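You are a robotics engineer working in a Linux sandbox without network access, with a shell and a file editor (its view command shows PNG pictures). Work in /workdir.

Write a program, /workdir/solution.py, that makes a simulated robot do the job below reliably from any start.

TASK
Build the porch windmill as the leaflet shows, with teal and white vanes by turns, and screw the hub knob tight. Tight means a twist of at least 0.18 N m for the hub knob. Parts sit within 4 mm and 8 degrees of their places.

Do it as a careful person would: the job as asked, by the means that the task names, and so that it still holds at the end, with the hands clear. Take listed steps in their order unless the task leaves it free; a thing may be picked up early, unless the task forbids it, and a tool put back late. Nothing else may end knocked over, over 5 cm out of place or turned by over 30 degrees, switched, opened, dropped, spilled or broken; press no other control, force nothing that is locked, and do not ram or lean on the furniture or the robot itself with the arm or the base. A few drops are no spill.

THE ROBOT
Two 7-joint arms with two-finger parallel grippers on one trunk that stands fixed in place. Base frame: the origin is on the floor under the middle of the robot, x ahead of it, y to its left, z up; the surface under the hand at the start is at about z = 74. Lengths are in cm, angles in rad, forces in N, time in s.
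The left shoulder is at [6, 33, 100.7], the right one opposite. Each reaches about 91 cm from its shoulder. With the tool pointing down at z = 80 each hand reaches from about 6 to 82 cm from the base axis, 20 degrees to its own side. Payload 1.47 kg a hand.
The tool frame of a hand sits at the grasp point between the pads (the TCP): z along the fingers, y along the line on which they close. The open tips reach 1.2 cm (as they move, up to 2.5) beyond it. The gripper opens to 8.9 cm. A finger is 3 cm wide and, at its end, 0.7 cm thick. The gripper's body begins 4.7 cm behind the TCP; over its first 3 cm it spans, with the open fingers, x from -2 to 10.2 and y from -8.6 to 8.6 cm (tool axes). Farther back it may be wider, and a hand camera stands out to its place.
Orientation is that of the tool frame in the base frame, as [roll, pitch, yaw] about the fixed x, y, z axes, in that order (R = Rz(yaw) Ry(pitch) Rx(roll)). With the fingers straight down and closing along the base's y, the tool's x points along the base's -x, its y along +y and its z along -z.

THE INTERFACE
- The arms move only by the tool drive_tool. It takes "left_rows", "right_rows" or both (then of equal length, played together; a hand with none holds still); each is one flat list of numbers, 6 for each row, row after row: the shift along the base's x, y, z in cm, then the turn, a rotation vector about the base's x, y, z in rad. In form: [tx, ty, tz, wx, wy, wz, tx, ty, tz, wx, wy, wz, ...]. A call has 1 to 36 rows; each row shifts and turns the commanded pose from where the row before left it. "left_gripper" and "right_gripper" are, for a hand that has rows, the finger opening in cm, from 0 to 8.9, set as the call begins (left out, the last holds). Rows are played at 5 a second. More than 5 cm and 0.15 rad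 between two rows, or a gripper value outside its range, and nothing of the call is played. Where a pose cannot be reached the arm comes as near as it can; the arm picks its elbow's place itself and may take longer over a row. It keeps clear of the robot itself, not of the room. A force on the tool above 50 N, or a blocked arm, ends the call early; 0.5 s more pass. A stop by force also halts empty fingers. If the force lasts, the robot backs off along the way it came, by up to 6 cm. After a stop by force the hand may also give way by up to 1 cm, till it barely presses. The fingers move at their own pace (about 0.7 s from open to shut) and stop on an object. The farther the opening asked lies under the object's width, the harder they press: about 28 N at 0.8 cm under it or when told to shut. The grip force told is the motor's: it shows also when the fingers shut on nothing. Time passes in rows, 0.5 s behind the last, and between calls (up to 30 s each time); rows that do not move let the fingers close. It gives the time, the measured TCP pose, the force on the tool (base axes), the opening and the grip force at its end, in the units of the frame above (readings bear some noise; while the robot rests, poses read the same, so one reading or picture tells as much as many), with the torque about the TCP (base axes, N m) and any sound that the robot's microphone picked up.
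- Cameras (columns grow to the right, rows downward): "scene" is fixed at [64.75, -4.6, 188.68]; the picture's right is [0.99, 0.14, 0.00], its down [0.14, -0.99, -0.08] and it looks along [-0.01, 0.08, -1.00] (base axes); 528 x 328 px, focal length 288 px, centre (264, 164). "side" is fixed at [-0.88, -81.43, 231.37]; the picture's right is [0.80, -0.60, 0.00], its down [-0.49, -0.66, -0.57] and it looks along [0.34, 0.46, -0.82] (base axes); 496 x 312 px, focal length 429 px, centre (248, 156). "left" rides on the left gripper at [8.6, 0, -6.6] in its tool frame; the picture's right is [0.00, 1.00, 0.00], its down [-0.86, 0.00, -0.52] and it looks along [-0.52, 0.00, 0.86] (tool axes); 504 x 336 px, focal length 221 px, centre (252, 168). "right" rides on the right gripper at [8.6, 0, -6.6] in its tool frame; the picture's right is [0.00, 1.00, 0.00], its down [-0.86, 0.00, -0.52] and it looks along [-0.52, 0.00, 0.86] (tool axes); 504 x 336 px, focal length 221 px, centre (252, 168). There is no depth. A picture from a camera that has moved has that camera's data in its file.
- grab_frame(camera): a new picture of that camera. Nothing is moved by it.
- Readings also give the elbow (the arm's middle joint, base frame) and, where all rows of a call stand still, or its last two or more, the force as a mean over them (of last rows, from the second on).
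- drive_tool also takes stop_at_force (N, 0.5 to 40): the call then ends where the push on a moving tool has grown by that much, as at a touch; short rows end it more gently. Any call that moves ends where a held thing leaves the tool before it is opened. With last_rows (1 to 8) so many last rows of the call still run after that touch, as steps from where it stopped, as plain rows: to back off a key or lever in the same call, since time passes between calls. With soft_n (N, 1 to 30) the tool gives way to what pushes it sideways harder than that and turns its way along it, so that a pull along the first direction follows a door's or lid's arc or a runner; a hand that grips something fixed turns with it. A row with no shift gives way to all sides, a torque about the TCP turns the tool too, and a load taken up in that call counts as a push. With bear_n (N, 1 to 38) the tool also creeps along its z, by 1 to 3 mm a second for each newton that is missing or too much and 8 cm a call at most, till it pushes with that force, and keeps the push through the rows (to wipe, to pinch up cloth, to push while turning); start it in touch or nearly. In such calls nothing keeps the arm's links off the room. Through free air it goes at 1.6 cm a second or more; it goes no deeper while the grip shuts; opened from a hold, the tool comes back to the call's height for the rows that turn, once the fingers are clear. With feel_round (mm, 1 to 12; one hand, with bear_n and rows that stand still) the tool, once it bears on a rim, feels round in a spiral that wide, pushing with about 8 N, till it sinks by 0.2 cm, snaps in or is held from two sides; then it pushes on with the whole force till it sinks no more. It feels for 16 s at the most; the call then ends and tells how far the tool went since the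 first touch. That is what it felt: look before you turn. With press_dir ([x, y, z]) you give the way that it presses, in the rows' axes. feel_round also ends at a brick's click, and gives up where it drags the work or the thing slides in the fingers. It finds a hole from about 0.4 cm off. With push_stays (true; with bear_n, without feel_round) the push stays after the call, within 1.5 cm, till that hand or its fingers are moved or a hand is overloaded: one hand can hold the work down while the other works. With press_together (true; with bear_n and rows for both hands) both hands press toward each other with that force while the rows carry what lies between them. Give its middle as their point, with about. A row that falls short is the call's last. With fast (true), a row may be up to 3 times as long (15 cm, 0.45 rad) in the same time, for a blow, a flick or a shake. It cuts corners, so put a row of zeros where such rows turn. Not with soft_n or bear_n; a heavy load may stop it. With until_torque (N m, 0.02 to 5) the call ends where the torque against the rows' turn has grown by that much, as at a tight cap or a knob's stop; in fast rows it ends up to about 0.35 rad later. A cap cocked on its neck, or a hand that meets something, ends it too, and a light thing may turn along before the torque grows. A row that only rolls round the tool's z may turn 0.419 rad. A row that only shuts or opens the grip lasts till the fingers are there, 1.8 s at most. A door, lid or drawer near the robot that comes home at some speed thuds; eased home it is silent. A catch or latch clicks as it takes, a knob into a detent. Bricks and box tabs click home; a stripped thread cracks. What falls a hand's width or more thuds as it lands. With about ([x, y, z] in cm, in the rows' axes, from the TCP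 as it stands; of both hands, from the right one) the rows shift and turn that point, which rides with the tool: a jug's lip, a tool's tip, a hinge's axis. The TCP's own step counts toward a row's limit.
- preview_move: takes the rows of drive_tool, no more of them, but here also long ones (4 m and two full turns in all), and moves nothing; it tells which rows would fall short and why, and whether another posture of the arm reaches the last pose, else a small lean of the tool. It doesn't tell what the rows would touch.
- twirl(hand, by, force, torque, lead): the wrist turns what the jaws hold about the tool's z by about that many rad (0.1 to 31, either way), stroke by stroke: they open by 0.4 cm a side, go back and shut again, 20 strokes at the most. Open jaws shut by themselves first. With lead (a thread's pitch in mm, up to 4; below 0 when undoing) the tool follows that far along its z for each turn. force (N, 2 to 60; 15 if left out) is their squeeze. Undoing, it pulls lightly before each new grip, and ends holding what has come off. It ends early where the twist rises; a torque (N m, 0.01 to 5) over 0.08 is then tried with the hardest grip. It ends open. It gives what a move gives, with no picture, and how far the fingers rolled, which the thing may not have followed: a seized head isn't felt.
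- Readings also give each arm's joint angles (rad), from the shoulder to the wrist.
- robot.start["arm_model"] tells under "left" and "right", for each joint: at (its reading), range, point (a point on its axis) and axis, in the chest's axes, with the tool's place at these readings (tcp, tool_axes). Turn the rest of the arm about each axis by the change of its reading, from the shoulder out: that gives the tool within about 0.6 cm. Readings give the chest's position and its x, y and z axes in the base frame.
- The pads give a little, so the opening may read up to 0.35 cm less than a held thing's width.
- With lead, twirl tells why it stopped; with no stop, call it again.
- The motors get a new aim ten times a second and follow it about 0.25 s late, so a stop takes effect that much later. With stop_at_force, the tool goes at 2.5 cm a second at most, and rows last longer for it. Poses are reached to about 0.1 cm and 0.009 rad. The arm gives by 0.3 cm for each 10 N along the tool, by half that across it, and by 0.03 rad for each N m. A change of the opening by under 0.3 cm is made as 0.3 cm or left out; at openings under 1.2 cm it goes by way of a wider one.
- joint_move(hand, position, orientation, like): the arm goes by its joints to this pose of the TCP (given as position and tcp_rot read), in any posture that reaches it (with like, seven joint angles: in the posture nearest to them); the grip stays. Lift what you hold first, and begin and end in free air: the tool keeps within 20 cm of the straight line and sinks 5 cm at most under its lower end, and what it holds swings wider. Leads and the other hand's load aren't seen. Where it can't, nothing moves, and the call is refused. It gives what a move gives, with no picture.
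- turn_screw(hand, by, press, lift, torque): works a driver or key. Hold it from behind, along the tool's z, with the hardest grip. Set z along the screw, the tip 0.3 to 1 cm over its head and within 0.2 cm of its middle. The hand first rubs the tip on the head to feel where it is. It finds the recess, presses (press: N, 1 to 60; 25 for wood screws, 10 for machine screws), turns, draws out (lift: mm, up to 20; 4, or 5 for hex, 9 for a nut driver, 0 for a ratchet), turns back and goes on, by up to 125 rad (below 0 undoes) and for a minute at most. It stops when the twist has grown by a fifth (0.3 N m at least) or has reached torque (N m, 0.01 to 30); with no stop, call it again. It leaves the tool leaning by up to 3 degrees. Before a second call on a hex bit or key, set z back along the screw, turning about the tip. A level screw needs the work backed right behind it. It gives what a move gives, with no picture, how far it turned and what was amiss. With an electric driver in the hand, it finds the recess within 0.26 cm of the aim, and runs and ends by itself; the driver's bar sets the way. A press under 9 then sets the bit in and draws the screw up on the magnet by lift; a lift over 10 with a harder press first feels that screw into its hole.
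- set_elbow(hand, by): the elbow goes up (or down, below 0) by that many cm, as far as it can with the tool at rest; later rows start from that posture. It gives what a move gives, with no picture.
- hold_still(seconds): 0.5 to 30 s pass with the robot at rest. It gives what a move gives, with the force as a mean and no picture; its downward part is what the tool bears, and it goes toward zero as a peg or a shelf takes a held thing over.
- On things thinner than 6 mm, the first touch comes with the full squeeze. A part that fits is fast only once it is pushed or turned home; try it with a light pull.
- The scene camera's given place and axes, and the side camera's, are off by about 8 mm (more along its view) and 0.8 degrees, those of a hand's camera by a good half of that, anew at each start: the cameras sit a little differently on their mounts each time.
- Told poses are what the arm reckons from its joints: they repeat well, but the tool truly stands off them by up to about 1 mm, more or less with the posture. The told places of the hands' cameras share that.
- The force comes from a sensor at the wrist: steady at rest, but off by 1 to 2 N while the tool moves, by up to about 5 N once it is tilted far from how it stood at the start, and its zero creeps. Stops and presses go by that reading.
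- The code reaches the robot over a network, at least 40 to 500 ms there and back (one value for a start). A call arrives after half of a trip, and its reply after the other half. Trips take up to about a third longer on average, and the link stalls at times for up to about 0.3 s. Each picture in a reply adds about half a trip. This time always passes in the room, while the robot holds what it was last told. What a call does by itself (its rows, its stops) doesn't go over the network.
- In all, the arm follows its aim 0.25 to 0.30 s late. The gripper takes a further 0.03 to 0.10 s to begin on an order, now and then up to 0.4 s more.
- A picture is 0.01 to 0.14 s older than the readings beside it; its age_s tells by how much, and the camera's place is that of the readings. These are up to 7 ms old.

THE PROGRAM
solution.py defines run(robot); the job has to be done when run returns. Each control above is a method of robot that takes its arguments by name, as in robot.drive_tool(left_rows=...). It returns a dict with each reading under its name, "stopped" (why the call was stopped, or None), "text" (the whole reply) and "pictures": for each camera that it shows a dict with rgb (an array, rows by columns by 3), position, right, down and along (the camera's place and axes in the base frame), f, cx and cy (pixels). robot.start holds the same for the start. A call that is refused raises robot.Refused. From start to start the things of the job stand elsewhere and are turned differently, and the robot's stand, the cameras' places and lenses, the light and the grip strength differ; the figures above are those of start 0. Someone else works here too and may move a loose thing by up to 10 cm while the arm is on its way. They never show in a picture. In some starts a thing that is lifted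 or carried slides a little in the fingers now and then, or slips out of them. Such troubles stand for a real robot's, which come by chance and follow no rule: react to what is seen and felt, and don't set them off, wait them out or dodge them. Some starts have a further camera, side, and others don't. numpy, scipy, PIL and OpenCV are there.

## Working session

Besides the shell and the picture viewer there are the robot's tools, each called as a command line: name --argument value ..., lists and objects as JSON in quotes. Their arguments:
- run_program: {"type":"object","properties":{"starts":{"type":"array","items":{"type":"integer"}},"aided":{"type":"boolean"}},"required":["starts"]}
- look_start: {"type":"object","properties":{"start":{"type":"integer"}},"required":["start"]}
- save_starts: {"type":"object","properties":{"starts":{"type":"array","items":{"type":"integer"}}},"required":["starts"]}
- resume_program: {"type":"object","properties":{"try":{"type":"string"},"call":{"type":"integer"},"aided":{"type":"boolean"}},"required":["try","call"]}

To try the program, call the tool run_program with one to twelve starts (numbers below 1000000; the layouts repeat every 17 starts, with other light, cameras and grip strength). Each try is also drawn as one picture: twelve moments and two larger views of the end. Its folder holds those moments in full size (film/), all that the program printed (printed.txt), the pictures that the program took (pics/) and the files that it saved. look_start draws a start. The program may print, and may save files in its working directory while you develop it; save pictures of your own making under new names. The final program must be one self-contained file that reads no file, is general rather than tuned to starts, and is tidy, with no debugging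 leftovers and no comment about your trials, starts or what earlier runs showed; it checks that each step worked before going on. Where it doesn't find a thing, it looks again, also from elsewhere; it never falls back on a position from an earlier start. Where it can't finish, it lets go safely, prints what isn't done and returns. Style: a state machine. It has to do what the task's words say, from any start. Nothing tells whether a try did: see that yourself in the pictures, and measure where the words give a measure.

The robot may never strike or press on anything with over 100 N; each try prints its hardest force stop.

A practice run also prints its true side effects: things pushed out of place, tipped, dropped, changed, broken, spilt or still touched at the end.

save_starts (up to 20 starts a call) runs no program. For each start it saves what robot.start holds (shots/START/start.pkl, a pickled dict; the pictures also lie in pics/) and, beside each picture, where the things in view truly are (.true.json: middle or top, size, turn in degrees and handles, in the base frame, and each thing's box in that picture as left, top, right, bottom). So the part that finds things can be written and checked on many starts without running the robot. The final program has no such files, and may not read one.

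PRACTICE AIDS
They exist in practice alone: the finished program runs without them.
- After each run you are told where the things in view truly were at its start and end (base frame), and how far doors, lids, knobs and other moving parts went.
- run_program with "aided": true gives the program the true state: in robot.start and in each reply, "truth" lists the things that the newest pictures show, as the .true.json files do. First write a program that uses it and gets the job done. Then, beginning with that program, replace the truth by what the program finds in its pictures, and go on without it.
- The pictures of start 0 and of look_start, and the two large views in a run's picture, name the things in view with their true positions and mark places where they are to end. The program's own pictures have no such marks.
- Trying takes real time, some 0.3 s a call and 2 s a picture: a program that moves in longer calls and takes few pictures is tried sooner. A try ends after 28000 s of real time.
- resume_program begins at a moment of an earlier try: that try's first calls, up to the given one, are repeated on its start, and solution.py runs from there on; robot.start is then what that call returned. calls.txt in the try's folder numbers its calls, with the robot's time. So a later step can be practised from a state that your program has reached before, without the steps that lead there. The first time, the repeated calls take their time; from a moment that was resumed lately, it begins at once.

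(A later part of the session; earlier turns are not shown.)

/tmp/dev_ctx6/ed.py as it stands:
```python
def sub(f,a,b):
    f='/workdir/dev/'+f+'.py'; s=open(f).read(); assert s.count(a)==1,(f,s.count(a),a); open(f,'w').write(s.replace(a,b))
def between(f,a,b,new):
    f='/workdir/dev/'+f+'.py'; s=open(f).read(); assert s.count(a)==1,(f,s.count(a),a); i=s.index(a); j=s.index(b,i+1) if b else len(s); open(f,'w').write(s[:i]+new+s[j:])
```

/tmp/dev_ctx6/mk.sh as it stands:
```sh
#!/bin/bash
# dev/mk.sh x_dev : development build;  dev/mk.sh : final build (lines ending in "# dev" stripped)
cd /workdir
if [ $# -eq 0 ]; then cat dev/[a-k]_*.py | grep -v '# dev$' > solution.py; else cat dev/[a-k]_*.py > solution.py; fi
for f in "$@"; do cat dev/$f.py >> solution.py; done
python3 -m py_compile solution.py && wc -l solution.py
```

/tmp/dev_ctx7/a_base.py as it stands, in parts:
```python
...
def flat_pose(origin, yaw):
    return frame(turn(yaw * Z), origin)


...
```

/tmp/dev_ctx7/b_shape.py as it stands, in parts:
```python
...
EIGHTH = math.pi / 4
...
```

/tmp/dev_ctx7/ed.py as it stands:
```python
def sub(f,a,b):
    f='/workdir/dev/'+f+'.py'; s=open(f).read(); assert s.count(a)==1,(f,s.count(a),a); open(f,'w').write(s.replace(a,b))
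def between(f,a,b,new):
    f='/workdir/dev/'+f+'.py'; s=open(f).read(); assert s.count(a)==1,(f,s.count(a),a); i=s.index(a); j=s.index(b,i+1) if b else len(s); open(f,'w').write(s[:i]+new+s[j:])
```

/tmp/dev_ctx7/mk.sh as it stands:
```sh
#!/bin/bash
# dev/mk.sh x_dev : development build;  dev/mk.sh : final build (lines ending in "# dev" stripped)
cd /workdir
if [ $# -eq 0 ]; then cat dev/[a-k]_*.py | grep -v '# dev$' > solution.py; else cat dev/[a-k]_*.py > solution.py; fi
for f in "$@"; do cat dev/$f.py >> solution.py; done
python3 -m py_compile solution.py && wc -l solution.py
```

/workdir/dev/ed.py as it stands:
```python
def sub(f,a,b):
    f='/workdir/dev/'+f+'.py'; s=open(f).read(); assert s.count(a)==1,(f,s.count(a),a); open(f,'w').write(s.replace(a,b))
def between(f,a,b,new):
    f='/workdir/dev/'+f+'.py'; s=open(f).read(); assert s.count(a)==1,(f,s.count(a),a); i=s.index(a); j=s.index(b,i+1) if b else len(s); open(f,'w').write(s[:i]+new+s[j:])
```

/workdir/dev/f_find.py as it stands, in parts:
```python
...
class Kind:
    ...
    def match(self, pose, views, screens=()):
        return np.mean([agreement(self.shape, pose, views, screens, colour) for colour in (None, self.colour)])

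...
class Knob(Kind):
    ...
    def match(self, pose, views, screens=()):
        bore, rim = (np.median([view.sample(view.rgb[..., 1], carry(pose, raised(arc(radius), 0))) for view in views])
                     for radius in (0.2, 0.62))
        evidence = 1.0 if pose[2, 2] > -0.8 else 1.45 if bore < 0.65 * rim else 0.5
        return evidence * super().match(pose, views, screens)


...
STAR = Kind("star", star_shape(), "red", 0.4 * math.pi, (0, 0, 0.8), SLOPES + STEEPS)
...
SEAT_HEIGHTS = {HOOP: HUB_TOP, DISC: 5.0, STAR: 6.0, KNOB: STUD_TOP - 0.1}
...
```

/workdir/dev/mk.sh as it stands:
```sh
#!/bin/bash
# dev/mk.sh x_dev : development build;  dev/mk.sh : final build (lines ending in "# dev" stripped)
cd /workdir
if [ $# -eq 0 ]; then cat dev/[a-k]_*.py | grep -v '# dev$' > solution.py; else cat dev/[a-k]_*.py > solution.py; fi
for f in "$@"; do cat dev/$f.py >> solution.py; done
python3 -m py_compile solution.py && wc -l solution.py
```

```bash
cd /workdir
for d in runs/030_start*; do echo "--- $(basename $d)"; grep -E '!!|SETBACK|LOST|== (stage|search|press|shift|ease|give_up)|staged|not there|slide|bad width|way None|Traceback' $d/out.txt | cut -c1-140 | uniq | head -24; done
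```

```text
--- 030_start119
   !! 226.4 drive_tool ['stopped in row 5 (left hand): the held thing left the tool; the commanded pose is now the measured one']
SETBACK the left hand did not get to its goal: stopped in row 5 (left hand): the held thing left the tool; the commanded pose is now the mea
LOST [70.41 36.61 85.11]
--- 030_start120
   !! 195.2 drive_tool ['heard: thud', 'stopped in row 8 (left hand): the held thing left the tool; the commanded pose is now the measured o
SETBACK the left hand did not get to its goal: stopped in row 8 (left hand): the held thing left the tool; the commanded pose is now the mea
LOST [67.68  5.69 90.39]
way None
--- 030_start121
--- 030_start122
   !! 318.3 drive_tool ['stopped in row 3 (left hand): the held thing left the tool; the commanded pose is now the measured one']
SETBACK the left hand did not get to its goal: stopped in row 3 (left hand): the held thing left the tool; the commanded pose is now the mea
LOST [65.79 15.57 90.33]
--- 030_start123
== stage 167.3
staged [41.55 13.49 75.55] 0.12 stopped in row 10 (left hand): the force on the tool changed by as much as was asked; the commanded pose now
== stage 214.2
staged [56.52  5.89 76.5 ] 0.2 None 3.0
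== stage 553.3
staged [41.55 13.51 75.57] 0.03 stopped in row 10 (left hand): the force on the tool changed by as much as was asked; the commanded pose now
== ease 673.0
--- 030_start124
way None
SETBACK the right hand did not get to its goal: joint_move was refused: it found no way there; nothing moved 
== stage 405.4
way None
staged [ 41.49 -17.98  75.59] 0.21 None -0.1
   !! 566.0 drive_tool ['stopped in row 11 (right hand): the held thing left the tool; the commanded pose is now the measured one']
SETBACK the right hand did not get to its goal: stopped in row 11 (right hand): the held thing left the tool; the commanded pose is now the 
LOST [ 74.44 -20.63  87.21]
--- 030_start125
== ease 496.4
   !! 569.5 drive_tool ['stopped in row 10 (right hand): the held thing left the tool; the commanded pose is now the measured one']
SETBACK the right hand did not get to its goal: stopped in row 10 (right hand): the held thing left the tool; the commanded pose is now the 
LOST [ 60.76 -14.34  85.38]
--- 030_start126
slide [-1.39  0.57  0.  ]
   !! 392.6 drive_tool ['stopped in row 3 (left hand): the held thing left the tool; the commanded pose is now the measured one']
LOST [51.04 22.43 84.3 ]
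way None
   !! 558.4 joint_move ['heard: thud', 'stopped (right hand): the held thing left the tool; the commanded pose is now the measured one']
SETBACK the right hand did not get to its goal: stopped (right hand): the held thing left the tool; the commanded pose is now the measured o
LOST [ 53.96 -41.57  96.13]
== stage 828.7
staged [ 38.43 -19.54  75.69] 0.24 None -0.3
--- 030_start127
== stage 322.4
staged [ 38.51 -18.02  75.51] 0.25 None 0.9
== ease 724.1
== stage 824.7
staged [ 39.96 -18.    75.95] 0.2 stopped in row 10 (right hand): the force on the tool changed by as much as was asked; the commanded pose 
--- 030_start128
== stage 226.2
staged [38.53 11.97 75.58] 0.19 None 0.9
--- 030_start129
== stage 195.0
staged [38.67 12.15 75.63] 0.27 stopped in row 11 (left hand): the force on the tool changed by as much as was asked; the commanded pose now
== ease 526.5
== stage 594.2
staged [50.37 -9.03 76.18] 0.1 None -0.3
--- 030_start130
```

```bash
cd /workdir && for d in runs/030_start*; do echo "--- $(basename $d)"; grep -E '^tighten|^pull' $d/out.txt | cut -c1-220; grep '^check' $d/out.txt | awk '{printf "%s ", $NF} END {print ""}'; grep -c '^lowered' $d/out.txt; done
```

```text
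--- 030_start119
pull 3.5 
tighten zero -0.010 [0.   0.09 0.03 0.17 0.25 0.29] 4.9 peak 0.270   
0.77 0.81 0.83 0.83 0.84 0.78 0.81 0.9 0.59 0.96 0.97 0.82 
14
--- 030_start120
pull 3.5 
tighten zero 0.010 [ 0.    0.04  0.03  0.03 -0.03  0.03  0.03  0.04  0.04  0.05  0.04  0.06  0.08  0.1   0.08  0.14  0.16  0.22  0.2   0.25  0.22  0.31] 5.6 peak 0.265   
0.91 0.87 0.84 0.9 0.83 0.85 0.8 0.9 0.65 0.97 0.97 0.76 
14
--- 030_start121
pull 3.4 
tighten zero 0.010 [0.   0.17 0.09 0.24 0.28 0.31] 6.3 peak 0.295   
0.77 0.84 0.82 0.83 0.9 0.8 0.78 0.85 0.6 0.98 0.97 0.79 
12
--- 030_start122
pull 3.4 
tighten zero 0.000 [0.   0.17 0.19 0.22 0.24 0.31] 6.1 peak 0.275   
0.85 0.81 0.9 0.85 0.92 0.84 0.8 0.79 0.69 0.99 0.97 0.81 
12
--- 030_start123
pull 3.6 
tighten zero -0.010 [0.   0.23 0.21 0.2  0.18 0.14 0.04 0.24 0.28 0.29] 4.5 peak 0.285   
0.88 0.87 0.84 0.83 0.84 0.84 0.81 0.9 0.63 0.97 0.96 0.8 
18
--- 030_start124
pull 3.5 
tighten zero 0.010 [0.   0.24 0.28 0.25 0.27 0.23 0.24 0.22 0.16 0.15 0.16 0.29 0.35] 3.6 peak 0.320   
0.85 0.84 0.8 0.85 0.88 0.8 0.84 0.84 0.57 0.93 0.97 0.79 
14
--- 030_start125
pull 3.5 
tighten zero 0.000 [0.   0.28 0.26] 6.6 peak 0.270   
0.83 0.8 0.86 0.82 0.81 0.87 0.77 0.89 0.57 0.97 0.95 0.8 
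12
--- 030_start126
pull 3.5 
tighten zero 0.050 [0.   0.22 0.18 0.26 0.27 0.24 0.21 0.18 0.13 0.1  0.16 0.28 0.33] 4.8 peak 0.305   
0.9 0.86 0.91 0.84 0.89 0.82 0.83 0.85 0.63 1.0 0.95 0.86 
12
--- 030_start127
pull 3.6 
tighten zero 0.010 [ 0.    0.12  0.09 -0.02  0.12  0.24  0.24  0.32] 4.3 peak 0.280   
0.86 0.84 0.9 0.88 0.83 0.9 0.79 0.86 0.59 0.95 0.95 0.8 
14
--- 030_start128
pull 3.5 
tighten zero -0.010 [0.   0.18 0.2  0.24 0.21 0.2  0.31 0.32] 5.5 peak 0.315   
0.9 0.84 0.91 0.86 0.85 0.89 0.83 0.8 0.65 0.98 0.96 0.83 
16
--- 030_start129
pull 3.7 
tighten zero 0.000 [0.   0.13 0.18 0.24 0.22 0.3  0.33] 9.7 peak 0.315   
0.85 0.8 0.9 0.86 0.83 0.8 0.9 0.82 0.66 0.96 0.96 0.77 
12
--- 030_start130
pull 3.7 
tighten zero 0.000 [ 0.    0.18  0.2   0.15  0.13  0.06  0.08 -0.06  0.03  0.22  0.23  0.24  0.22  0.31  0.29] 4.0 peak 0.300   
0.83 0.85 0.82 0.81 0.85 0.84 0.92 0.77 0.64 0.94 0.97 0.82 
12
```

```bash
cd /workdir && python3 - <<'E'
import re,glob,numpy as np
rows={}
for f in sorted(glob.glob('runs/030_start*/out.txt')):
    for l in open(f):
        m=re.match(r'check (.*?) \[(.*?)\] ([\d.]+)',l)
        if m: rows.setdefault(m[1],[]).append([float(x) for x in m[2].split()])
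for k,v in rows.items():
    v=np.array(v); arm=5.5 if 'vane' in k else 0
    mid=np.hypot(v[:,0],v[:,1]+arm*np.radians(v[:,5]))
    print(k,len(v),'middle off max %.2f'%mid.max(),'z',v[:,2].min(),v[:,2].max(),'tilt max %.1f'%np.hypot(v[:,3],v[:,4]).max(),'yaw max %.1f'%abs(v[:,5]).max())
E
for s in 119 120 122 124 125 126; do echo "--- $s"; grep -v '^   #' runs/030_start$s/out.txt | grep -B9 'left the tool' | grep -E '^pick|^down|^hold|^way|left the tool|vane|hoop|disc|star|knob|slide' | grep -v SETBACK | cut -c1-170; done
```

```text
teal vane 48 middle off max 0.30 z -0.02 0.04 tilt max 0.7 yaw max 3.5
white vane 48 middle off max 0.30 z -0.01 0.04 tilt max 0.8 yaw max 3.4
hoop 12 middle off max 0.06 z -0.01 0.06 tilt max 0.6 yaw max 0.5
disc 12 middle off max 0.08 z 0.01 0.09 tilt max 0.3 yaw max 0.0
star 12 middle off max 0.08 z -0.07 -0.04 tilt max 0.3 yaw max 4.8
knob 12 middle off max 0.07 z -0.04 0.02 tilt max 1.1 yaw max 3.6
--- 119
pick left cost 0.4 open 2.9 [  -2.55    0.     -3.32    0.      0.   -180.  ] change [ 0.   -0.    0.03 -0.27  0.02  0.05] 0.79
down None [-0.02 -0.06 -0.02] 0.3 0.81
hold [ 0.01 -0.02 -0.03  0.1   0.15 -0.23] [0.58 0.76 0.71 0.69 0.69 0.65 0.66] 1.31
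way [82.2 82.2 82.2 83.2 87.2 87.2 87.2 87.2 87.2]
   !! 226.4 drive_tool ['stopped in row 5 (left hand): the held thing left the tool; the commanded pose is now the measured one']
--- 120
teal vane [73.34 21.73 76.48] moved [-0.01  0.04  0.08] match 0.85 tilt 0.43
pick left cost 1.4 open 2.9 [  -2.11    0.     -3.46   15.69    0.   -179.32] change [ 0.02 -0.01 -0.01  0.15  0.1   0.03] 0.84
down None [0.04 0.04 0.02] -0.1 0.8
hold [ 0.    0.01 -0.05 -0.12  0.18 -0.24] [0.61 0.81 0.8 ] 1.3
way [82.4 84.2 87.4 87.4 87.4]
   !! 195.2 drive_tool ['heard: thud', 'stopped in row 8 (left hand): the held thing left the tool; the commanded pose is now the measured one']
--- 122
white vane [72.19 18.89 76.54] moved [ 0.01 -0.08  0.02] match 0.95 tilt 0.61
pick left cost 0.3 open 2.9 [  -2.55    0.     -3.32   -0.     -0.   -180.  ] change [-0.01 -0.01 -0.04  0.25 -0.01 -0.08] 0.95
down None [0.01 0.03 0.07] 0.7 0.72
hold [ 0.01 -0.   -0.04  0.11  0.27  0.09] [0.65 0.82 0.78] 1.31
way [84.  87.3 87.3 87.3 87.3 87.3 87.3]
   !! 318.3 drive_tool ['stopped in row 3 (left hand): the held thing left the tool; the commanded pose is now the measured one']
--- 124
pick right cost 1.9 open 7.4 [   0.39    0.     -2.67   21.94    0.   -178.66] change [ 0.04  0.1  -0.05 15.18 -0.04 -0.03] 0.89
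pick right cost 2.6 open 7.4 [   0.18    0.1    -2.78   27.4     7.34 -147.82] change [0.   0.   0.02 1.43 0.48 0.59] 0.93
down None [-0.03 -0.02  0.03] -0.4 0.8
hold [-0.01 -0.03 -0.09 -0.66  0.13  1.41] [0.51 0.81 0.74] 5.69
way [82.1 82.1 82.  82.1 86.1 86.6 86.6]
   !! 566.0 drive_tool ['stopped in row 11 (right hand): the held thing left the tool; the commanded pose is now the measured one']
--- 125
knob [ 59.01 -31.47  76.19] moved [ 0.05 -0.06  0.03] match 0.82 tilt 0.37
pick right cost 0.3 open 4.2 [  -0.01    0.01   -3.11   -0.44    0.37 -179.12] change [-0.    0.   -0.06 -0.06  0.66 -0.81] 0.76
down None [0.01 0.06 0.  ] 0.0 0.42
hold [-0.08  0.05 -0.11  0.    0.05  0.86] [0.53 0.75] 2.67
way [82.1 82.1 82.1 82.1 86.4 87.2 87.2 87.2]
   !! 569.5 drive_tool ['stopped in row 10 (right hand): the held thing left the tool; the commanded pose is now the measured one']
--- 126
white vane [56.37 22.55 76.48] moved [-0.02  0.06  0.03] match 0.95 tilt 0.28
pick left cost 0.3 open 2.9 [  -2.55   -0.     -3.32   -0.     -0.   -180.  ] change [ 0.01  0.   -0.02  0.05  0.13  0.01] 0.95
down None [ 0.01 -0.02  0.06] 0.2 0.86
   !! 392.6 drive_tool ['stopped in row 3 (left hand): the held thing left the tool; the commanded pose is now the measured one']
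pick right cost 0.8 open 2.9 [  -2.55   -0.     -3.32   -0.     -0.   -180.  ] change [ 0.02 -0.01 -0.13  0.08 -0.66 -0.04] 0.86
down None [ 0.04 -0.04  0.01] -0.3 0.78
hold [-0.04  0.02 -0.    0.08  0.05 -0.79] [0.22 0.87 0.82] 1.33
way None
   !! 558.4 joint_move ['heard: thud', 'stopped (right hand): the held thing left the tool; the commanded pose is now the measured one']
```

View /workdir/runs/030_start126/film.png

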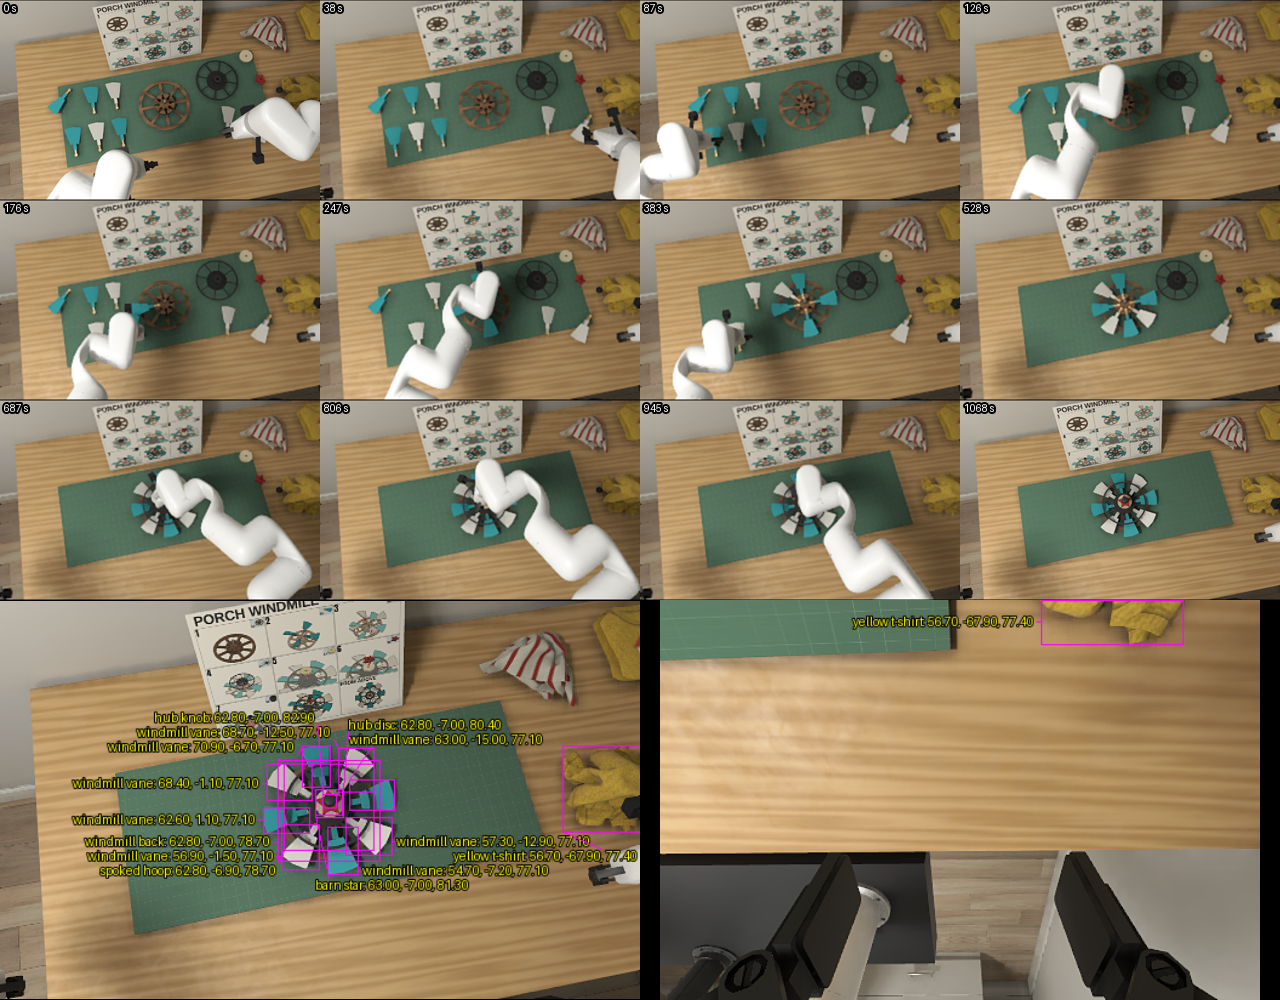

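```bash
cd /workdir && for d in runs/030_start* runs/027_start*; do echo -n "$(basename $d) "; grep '^seated' $d/out.txt | tail -1 | cut -c1-70 | tr '\n' ' '; grep '^check star' $d/out.txt | cut -c1-70; done; grep -v '^   #' runs/030_start126/out.txt | grep -B14 -A22 '^slide' | cut -c1-170
```

```text
030_start119 seated [ 0.06  0.02 -0.01  0.06 -0.06 -0.26] 0.95  check star [ 0.02  0.04 -0.06 -0.25 -0.03 -0.04] 0.97
030_start120 seated [ 0.03  0.07 -0.03  0.19 -0.32 -0.5 ] 0.96  check star [-0.03  0.04 -0.05 -0.08 -0.24 -0.02] 0.97
030_start121 seated [-0.03  0.03 -0.01 -0.44 -0.36 -0.07] 0.89  check star [ 0.02  0.03 -0.05 -0.23 -0.04 -1.89] 0.97
030_start122 seated [ 0.06  0.03 -0.04 -0.02 -0.08 -0.03] 0.93  check star [ 0.02  0.02 -0.05 -0.19 -0.01 -0.16] 0.97
030_start123 seated [-0.02  0.04 -0.03 -0.28  0.37  0.42] 0.92  check star [-0.02  0.   -0.06  0.03 -0.24  0.11] 0.96
030_start124 seated [ 0.04  0.01 -0.02 -0.02  0.06 -0.06] 0.89  check star [-0.08 -0.01 -0.07 -0.18 -0.07 -0.28] 0.97
030_start125 seated [ 0.03  0.03 -0.02  0.   -0.29 -0.49] 0.9  check star [ 0.01 -0.02 -0.06 -0.16 -0.06 -0.89] 0.95
030_start126 seated [ 0.01  0.03 -0.03  0.27 -0.35  0.24] 0.92  check star [-0.07 -0.03 -0.05  0.05 -0.19 -4.81] 0.95
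030_start127 seated [ 0.01 -0.1  -0.02  0.16  0.46  0.56] 0.84  check star [-0.01 -0.08 -0.05 -0.05 -0.06 -0.08] 0.95
030_start128 seated [-0.02  0.04 -0.01  0.15  0.03 -0.28] 0.94  check star [-0.03  0.01 -0.04 -0.02 -0.12 -0.44] 0.96
030_start129 seated [ 0.01 -0.02 -0.01  0.07 -0.09  0.15] 0.95  check star [-0.03 -0.05 -0.06  0.   -0.19 -0.08] 0.96
030_start130 seated [ 0.07 -0.01 -0.04 -0.33 -0.43 -0.04] 0.92  check star [ 0.01 -0.   -0.06 -0.17  0.01 -1.11] 0.97
027_start66 seated [ 0.08  0.02 -0.02 -0.17  0.17 -0.64] 0.87  027_start67 seated [-0.02  0.04 -0.01 -0.45  0.3  -0.48] 0.94  027_start72 seated [ 0.03 -0.03 -0.02 -0.15 -0.11 -0.44] 0.94  027_start76 seated [ 0.04  0.02 -0.01  0.11  0.02  0.25] 0.93  027_start77 seated [ 0.01 -0.02 -0.01 -0.33  0.16 -0.29] 0.92  027_start78 seated [ 0.05 -0.03 -0.02 -0.12 -0.16  0.07] 0.9  027_start80 seated [ 0.01  0.05 -0.01  0.11  0.08 -0.38] 0.95  027_start82 seated [ 0.04 -0.05  0.   -0.68  0.54 -0.01] 0.94  == inspect 126.1
teal vane [56.59 12.82 76.47] moved [ 0.02 -0.05  0.04] match 0.9 tilt 0.16
== approach 133.1
pick left cost 0.3 open 2.9 [  -2.55    0.     -3.32   -0.     -0.   -180.  ] change [ 0.02  0.01 -0.01  0.05  0.23 -0.03] 0.89
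== grasp 140.1
down None [0.03 0.01 0.02] -0.2 0.02
== select 147.1
   snap 79 1
== inspect 147.1
teal vane [56.51  7.16 76.47] moved [-0.11 -5.67  0.04] match 0.77 tilt 0.52
== approach 152.8
pick left cost 0.3 open 2.9 [  -2.55    0.     -3.32   -0.     -0.   -180.  ] change [-0.    0.01 -0.01  0.15  0.25 -0.16] 0.81
== grasp 160.4
down None [0.04 0.03 0.06] 0.3 0.83
slide [-1.39  0.57  0.  ]
== weigh_up 172.1
hold [ 0.02  0.01 -0.02  0.08  0.09 -0.11] [0.7  0.84 0.78] 1.33
== hover 173.5
way [87.3 87.3 87.3 87.3 87.3 87.3 87.3 87.3 87.3]
hold [0. 0. 0. 0. 0. 0.] [0.88 0.86 0.82] 1.27
back [ 0.05  0.05 -0.02  0.    0.    0.  ] 0.91
== lower 183.0
homing [ 0.04 -0.03  0.04]
homed [ 0.04 -0.03  0.06]
lowered above 1.11 end 1.05 [-0.1 -0.3  0.1]  off [ 0.05  0.04  1.13  0.02 -0.02 -0.15] 0 teal vane left
== verify 193.8
back [ 0.01 -0.02  0.01  0.    0.   -0.03] 0.89
seated [-0.05  0.03  0.02  0.26  0.12 -0.12] 0.93 
== select 200.9
   snap 110 2
== inspect 200.9
teal vane [72.35 22.93 76.47] moved [0.02 0.03 0.09] match 0.9 tilt 0.07
== approach 209.1
pick left cost 1.4 open 2.9 [  -2.11   -0.     -3.46   15.69    0.   -179.32] change [ 0.03 -0.02  0.01 -0.05  0.34 -0.  ] 0.87
== grasp 216.1
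down None [ 0.   -0.    0.05] -0.1 0.91
== weigh_up 225.6
```

```bash
cd /workdir && grep -h '^check star' runs/02[0-8]_start*/out.txt | cut -c1-70; for s in 126 121; do echo "--- $s"; grep -v '^   #' runs/030_start$s/out.txt | sed -n '/== engage/,/== check/p' | cut -c1-150; grep -E '^back' runs/030_start$s/out.txt | tail -2;  grep -E '^check (hoop|disc|star|knob)' runs/030_start$s/out.txt; done
```

```text
check star [ 0.02 -0.03 -0.06 -0.12 -0.05 -1.47] 0.96
check star [-0.06  0.   -0.05 -0.08 -0.24  0.78] 0.97
check star [ 0.03 -0.04 -0.05 -0.09 -0.05  1.6 ] 0.96
check star [ 0.02 -0.03 -0.06  0.03 -0.2  -1.06] 0.94
--- 126
== engage 900.3
stroke 0.62 turns [-3.5 -0.6  4.5] 0.07 85.5 
pull 3.5 
== run_down 913.2
drift [-0.01 -0.09 -0.11] [-0.6  0.6 -0.3]
stroke 1.23 turns [-3.8 -0.3  6.1] 0.07 85.47 
drift [ 0.03 -0.02  0.  ] [-0.5  0.4  0. ]
stroke 1.83 turns [-2.2  1.1  5.8] 0.07 85.43 
drift [ 0.09  0.01 -0.1 ] [-0.4  0.5  0.1]
stroke 2.43 turns [-3.7 -3.1  6.3] 0.08 85.33 
drift [ 0.04 -0.04 -0.15] [-0.5  0.4 -0.1]
stroke 3.03 turns [-3.8  2.2  5.7] 0.07 85.16 
drift [-0.    0.02 -0.03] [-0.6  0.3 -0.3]
stroke 3.63 turns [-4.9 -4.3  6.3] 0.06 85.17 
drift [-0.01 -0.04 -0.16] [-0.7  0.4 -0.2]
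stroke 4.23 turns [-4.7  1.6  6.7] 0.08 85.09 
drift [ 0.02  0.09 -0.05] [-0.6  0.5 -0.4]
stroke 4.67 turns [-0.8 -0.8  0.3] -0.09 84.94 stopped in row 17 (right hand): the torque grew by the amount asked; t
== tighten 1032.1
drift [0.01 0.   0.01] [-0.7  0.4 -0.4]
tighten zero 0.050 [0.   0.22 0.18 0.26 0.27 0.24 0.21 0.18 0.13 0.1  0.16 0.28 0.33] 4.8 peak 0.305   
== check 1054.2
back [-0.    0.01 -0.01  0.    0.    0.33] 0.78
back [0.13 0.05 0.02 0.   0.   0.07] 0.82
check hoop [ 0.06  0.01  0.04 -0.09  0.11 -0.31] 0.63
check disc [-0.01 -0.06  0.04  0.16  0.08 -0.  ] 1.0
check star [-0.07 -0.03 -0.05  0.05 -0.19 -4.81] 0.95
check knob [-0.04  0.01  0.01  0.07  0.77 -1.48] 0.86
--- 121
== engage 587.5
stroke 0.61 turns [-2.9 -1.9  6.6] 0.03 85.29 
pull 3.4 
== run_down 598.8
drift [-0.04 -0.08 -0.08] [ 0.2 -0.3  0.7]
stroke 1.22 turns [-3.4 -3.7  7.2] 0.03 85.5 
drift [-0.02 -0.05 -0.15] [ 0.3 -0.1  0.8]
stroke 1.82 turns [-4.3 -2.   7.6] 0.02 85.35 
drift [-0.04 -0.03 -0.06] [0.6 0.1 0.5]
stroke 2.43 turns [-3.1 -1.2  7.5] 0.03 85.31 
drift [ 0.03  0.09 -0.02] [0. 0. 1.]
stroke 3.03 turns [-4.6 -0.5  6.7] 0.03 85.28 
drift [-0.08  0.06 -0.08] [-0.3 -0.9  0.8]
stroke 3.63 turns [-1.2 -4.8  6.6] 0.03 85.19 
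drift [ 0.03  0.02 -0.1 ] [ 0.  -0.7  1.1]
stroke 4.23 turns [-1.2  1.7  5.5] 0.03 85.1 
drift [ 0.06  0.03 -0.12] [ 0.1 -0.4  1. ]
stroke 4.67 turns [ 0.4 -0.6  1.1] -0.01 85.0 stopped in row 16 (right hand): the torque grew by the amount asked; t
== tighten 698.4
drift [ 0.    0.   -0.01] [-0.1 -0.8  0.9]
tighten zero 0.010 [0.   0.17 0.09 0.24 0.28 0.31] 6.3 peak 0.295   
== check 709.2
back [-0.04 -0.03 -0.04  0.    0.    0.46] 0.76
back [ 0.01 -0.05  0.07  0.    0.    0.23] 0.78
check hoop [-0.05  0.03  0.01 -0.18 -0.04  0.5 ] 0.6
check disc [ 0.    0.05  0.06  0.09  0.24 -0.  ] 0.98
check star [ 0.02  0.03 -0.05 -0.23 -0.04 -1.89] 0.97
check knob [-0.02 -0.   -0.   -0.1   1.08  3.63] 0.79
```

```bash
cd /workdir && python3 - <<'E'
import sys; sys.path.insert(0,'/workdir/dev')
from ed import sub, between
sub('g_table','''        return [flat_pose(SEAT_HEIGHTS[kind] * Z, yaw) for yaw in np.arange(0, 6.28, kind.period or EIGHTH / 2)]
''','''        lead = 0.035 if kind is STAR else 0.0  # The knob may drag the star clockwise as it comes tight.
        return [flat_pose(SEAT_HEIGHTS[kind] * Z, yaw + lead) for yaw in np.arange(0, 6.28, kind.period or EIGHTH / 2)]
''')
E
cat > dev/lg.sh <<'E'
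#!/bin/bash
# dev/lg.sh RUN : one line of unusual events for each start
for d in /workdir/runs/$1_start*; do
python3 - $d <<'P'
import sys,re,collections
L=open(sys.argv[1]+'/out.txt').read().split('\n')
c=collections.Counter(l.split()[1] for l in L if l.startswith('== '))
odd={k:c[k] for k in ('stage','search','press','shift','ease','recover','give_up','engage','tighten','survey') if c[k]>(k in('engage','tighten','survey'))}
for k in ('not there','bad width','way None','slide','Traceback','thud'):
    n=sum(k in l for l in L)
    if n: odd[k]=n
kind='';lost=[]
for l in L:
    m=re.match(r'(teal vane|white vane|hoop|disc|star|knob) \[',l)
    if m: kind=m[1]
    if l.startswith('LOST'): lost.append(kind)
chk=[(m[1],[float(x) for x in m[2].split()]) for m in (re.match(r'check (.*?) \[(.*?)\]',l) for l in L) if m]
print(sys.argv[1].split('/')[-1],odd,'lost',lost,'lowered',sum(l.startswith('lowered') for l in L),'star',[v[5] for k,v in chk if k=='star'],'hoop',[v[5] for k,v in chk if k=='hoop'])
P
done
E
dev/lg.sh 030; dev/mk.sh x_dev
```

```text
030_start119 {'recover': 1} lost ['teal vane'] lowered 14 star [-0.04] hoop [0.19]
030_start120 {'recover': 1, 'way None': 1, 'thud': 1} lost ['teal vane'] lowered 14 star [-0.02] hoop [-0.24]
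030_start121 {} lost [] lowered 12 star [-1.89] hoop [0.5]
030_start122 {'recover': 1} lost ['white vane'] lowered 12 star [-0.16] hoop [0.03]
030_start123 {'stage': 3, 'ease': 1} lost [] lowered 18 star [0.11] hoop [-0.07]
030_start124 {'stage': 1, 'recover': 2, 'way None': 2} lost ['disc'] lowered 14 star [-0.28] hoop [0.3]
030_start125 {'ease': 1, 'recover': 1} lost ['knob'] lowered 12 star [-0.89] hoop [-0.14]
030_start126 {'stage': 1, 'recover': 2, 'way None': 1, 'slide': 1, 'thud': 1} lost ['white vane', 'white vane'] lowered 12 star [-4.81] hoop [-0.31]
030_start127 {'stage': 2, 'ease': 1} lost [] lowered 14 star [-0.08] hoop [0.09]
030_start128 {'stage': 1} lost [] lowered 16 star [-0.44] hoop [-0.51]
030_start129 {'stage': 2, 'ease': 1} lost [] lowered 12 star [-0.08] hoop [0.0]
030_start130 {} lost [] lowered 12 star [-1.11] hoop [0.02]
2080 solution.py
```

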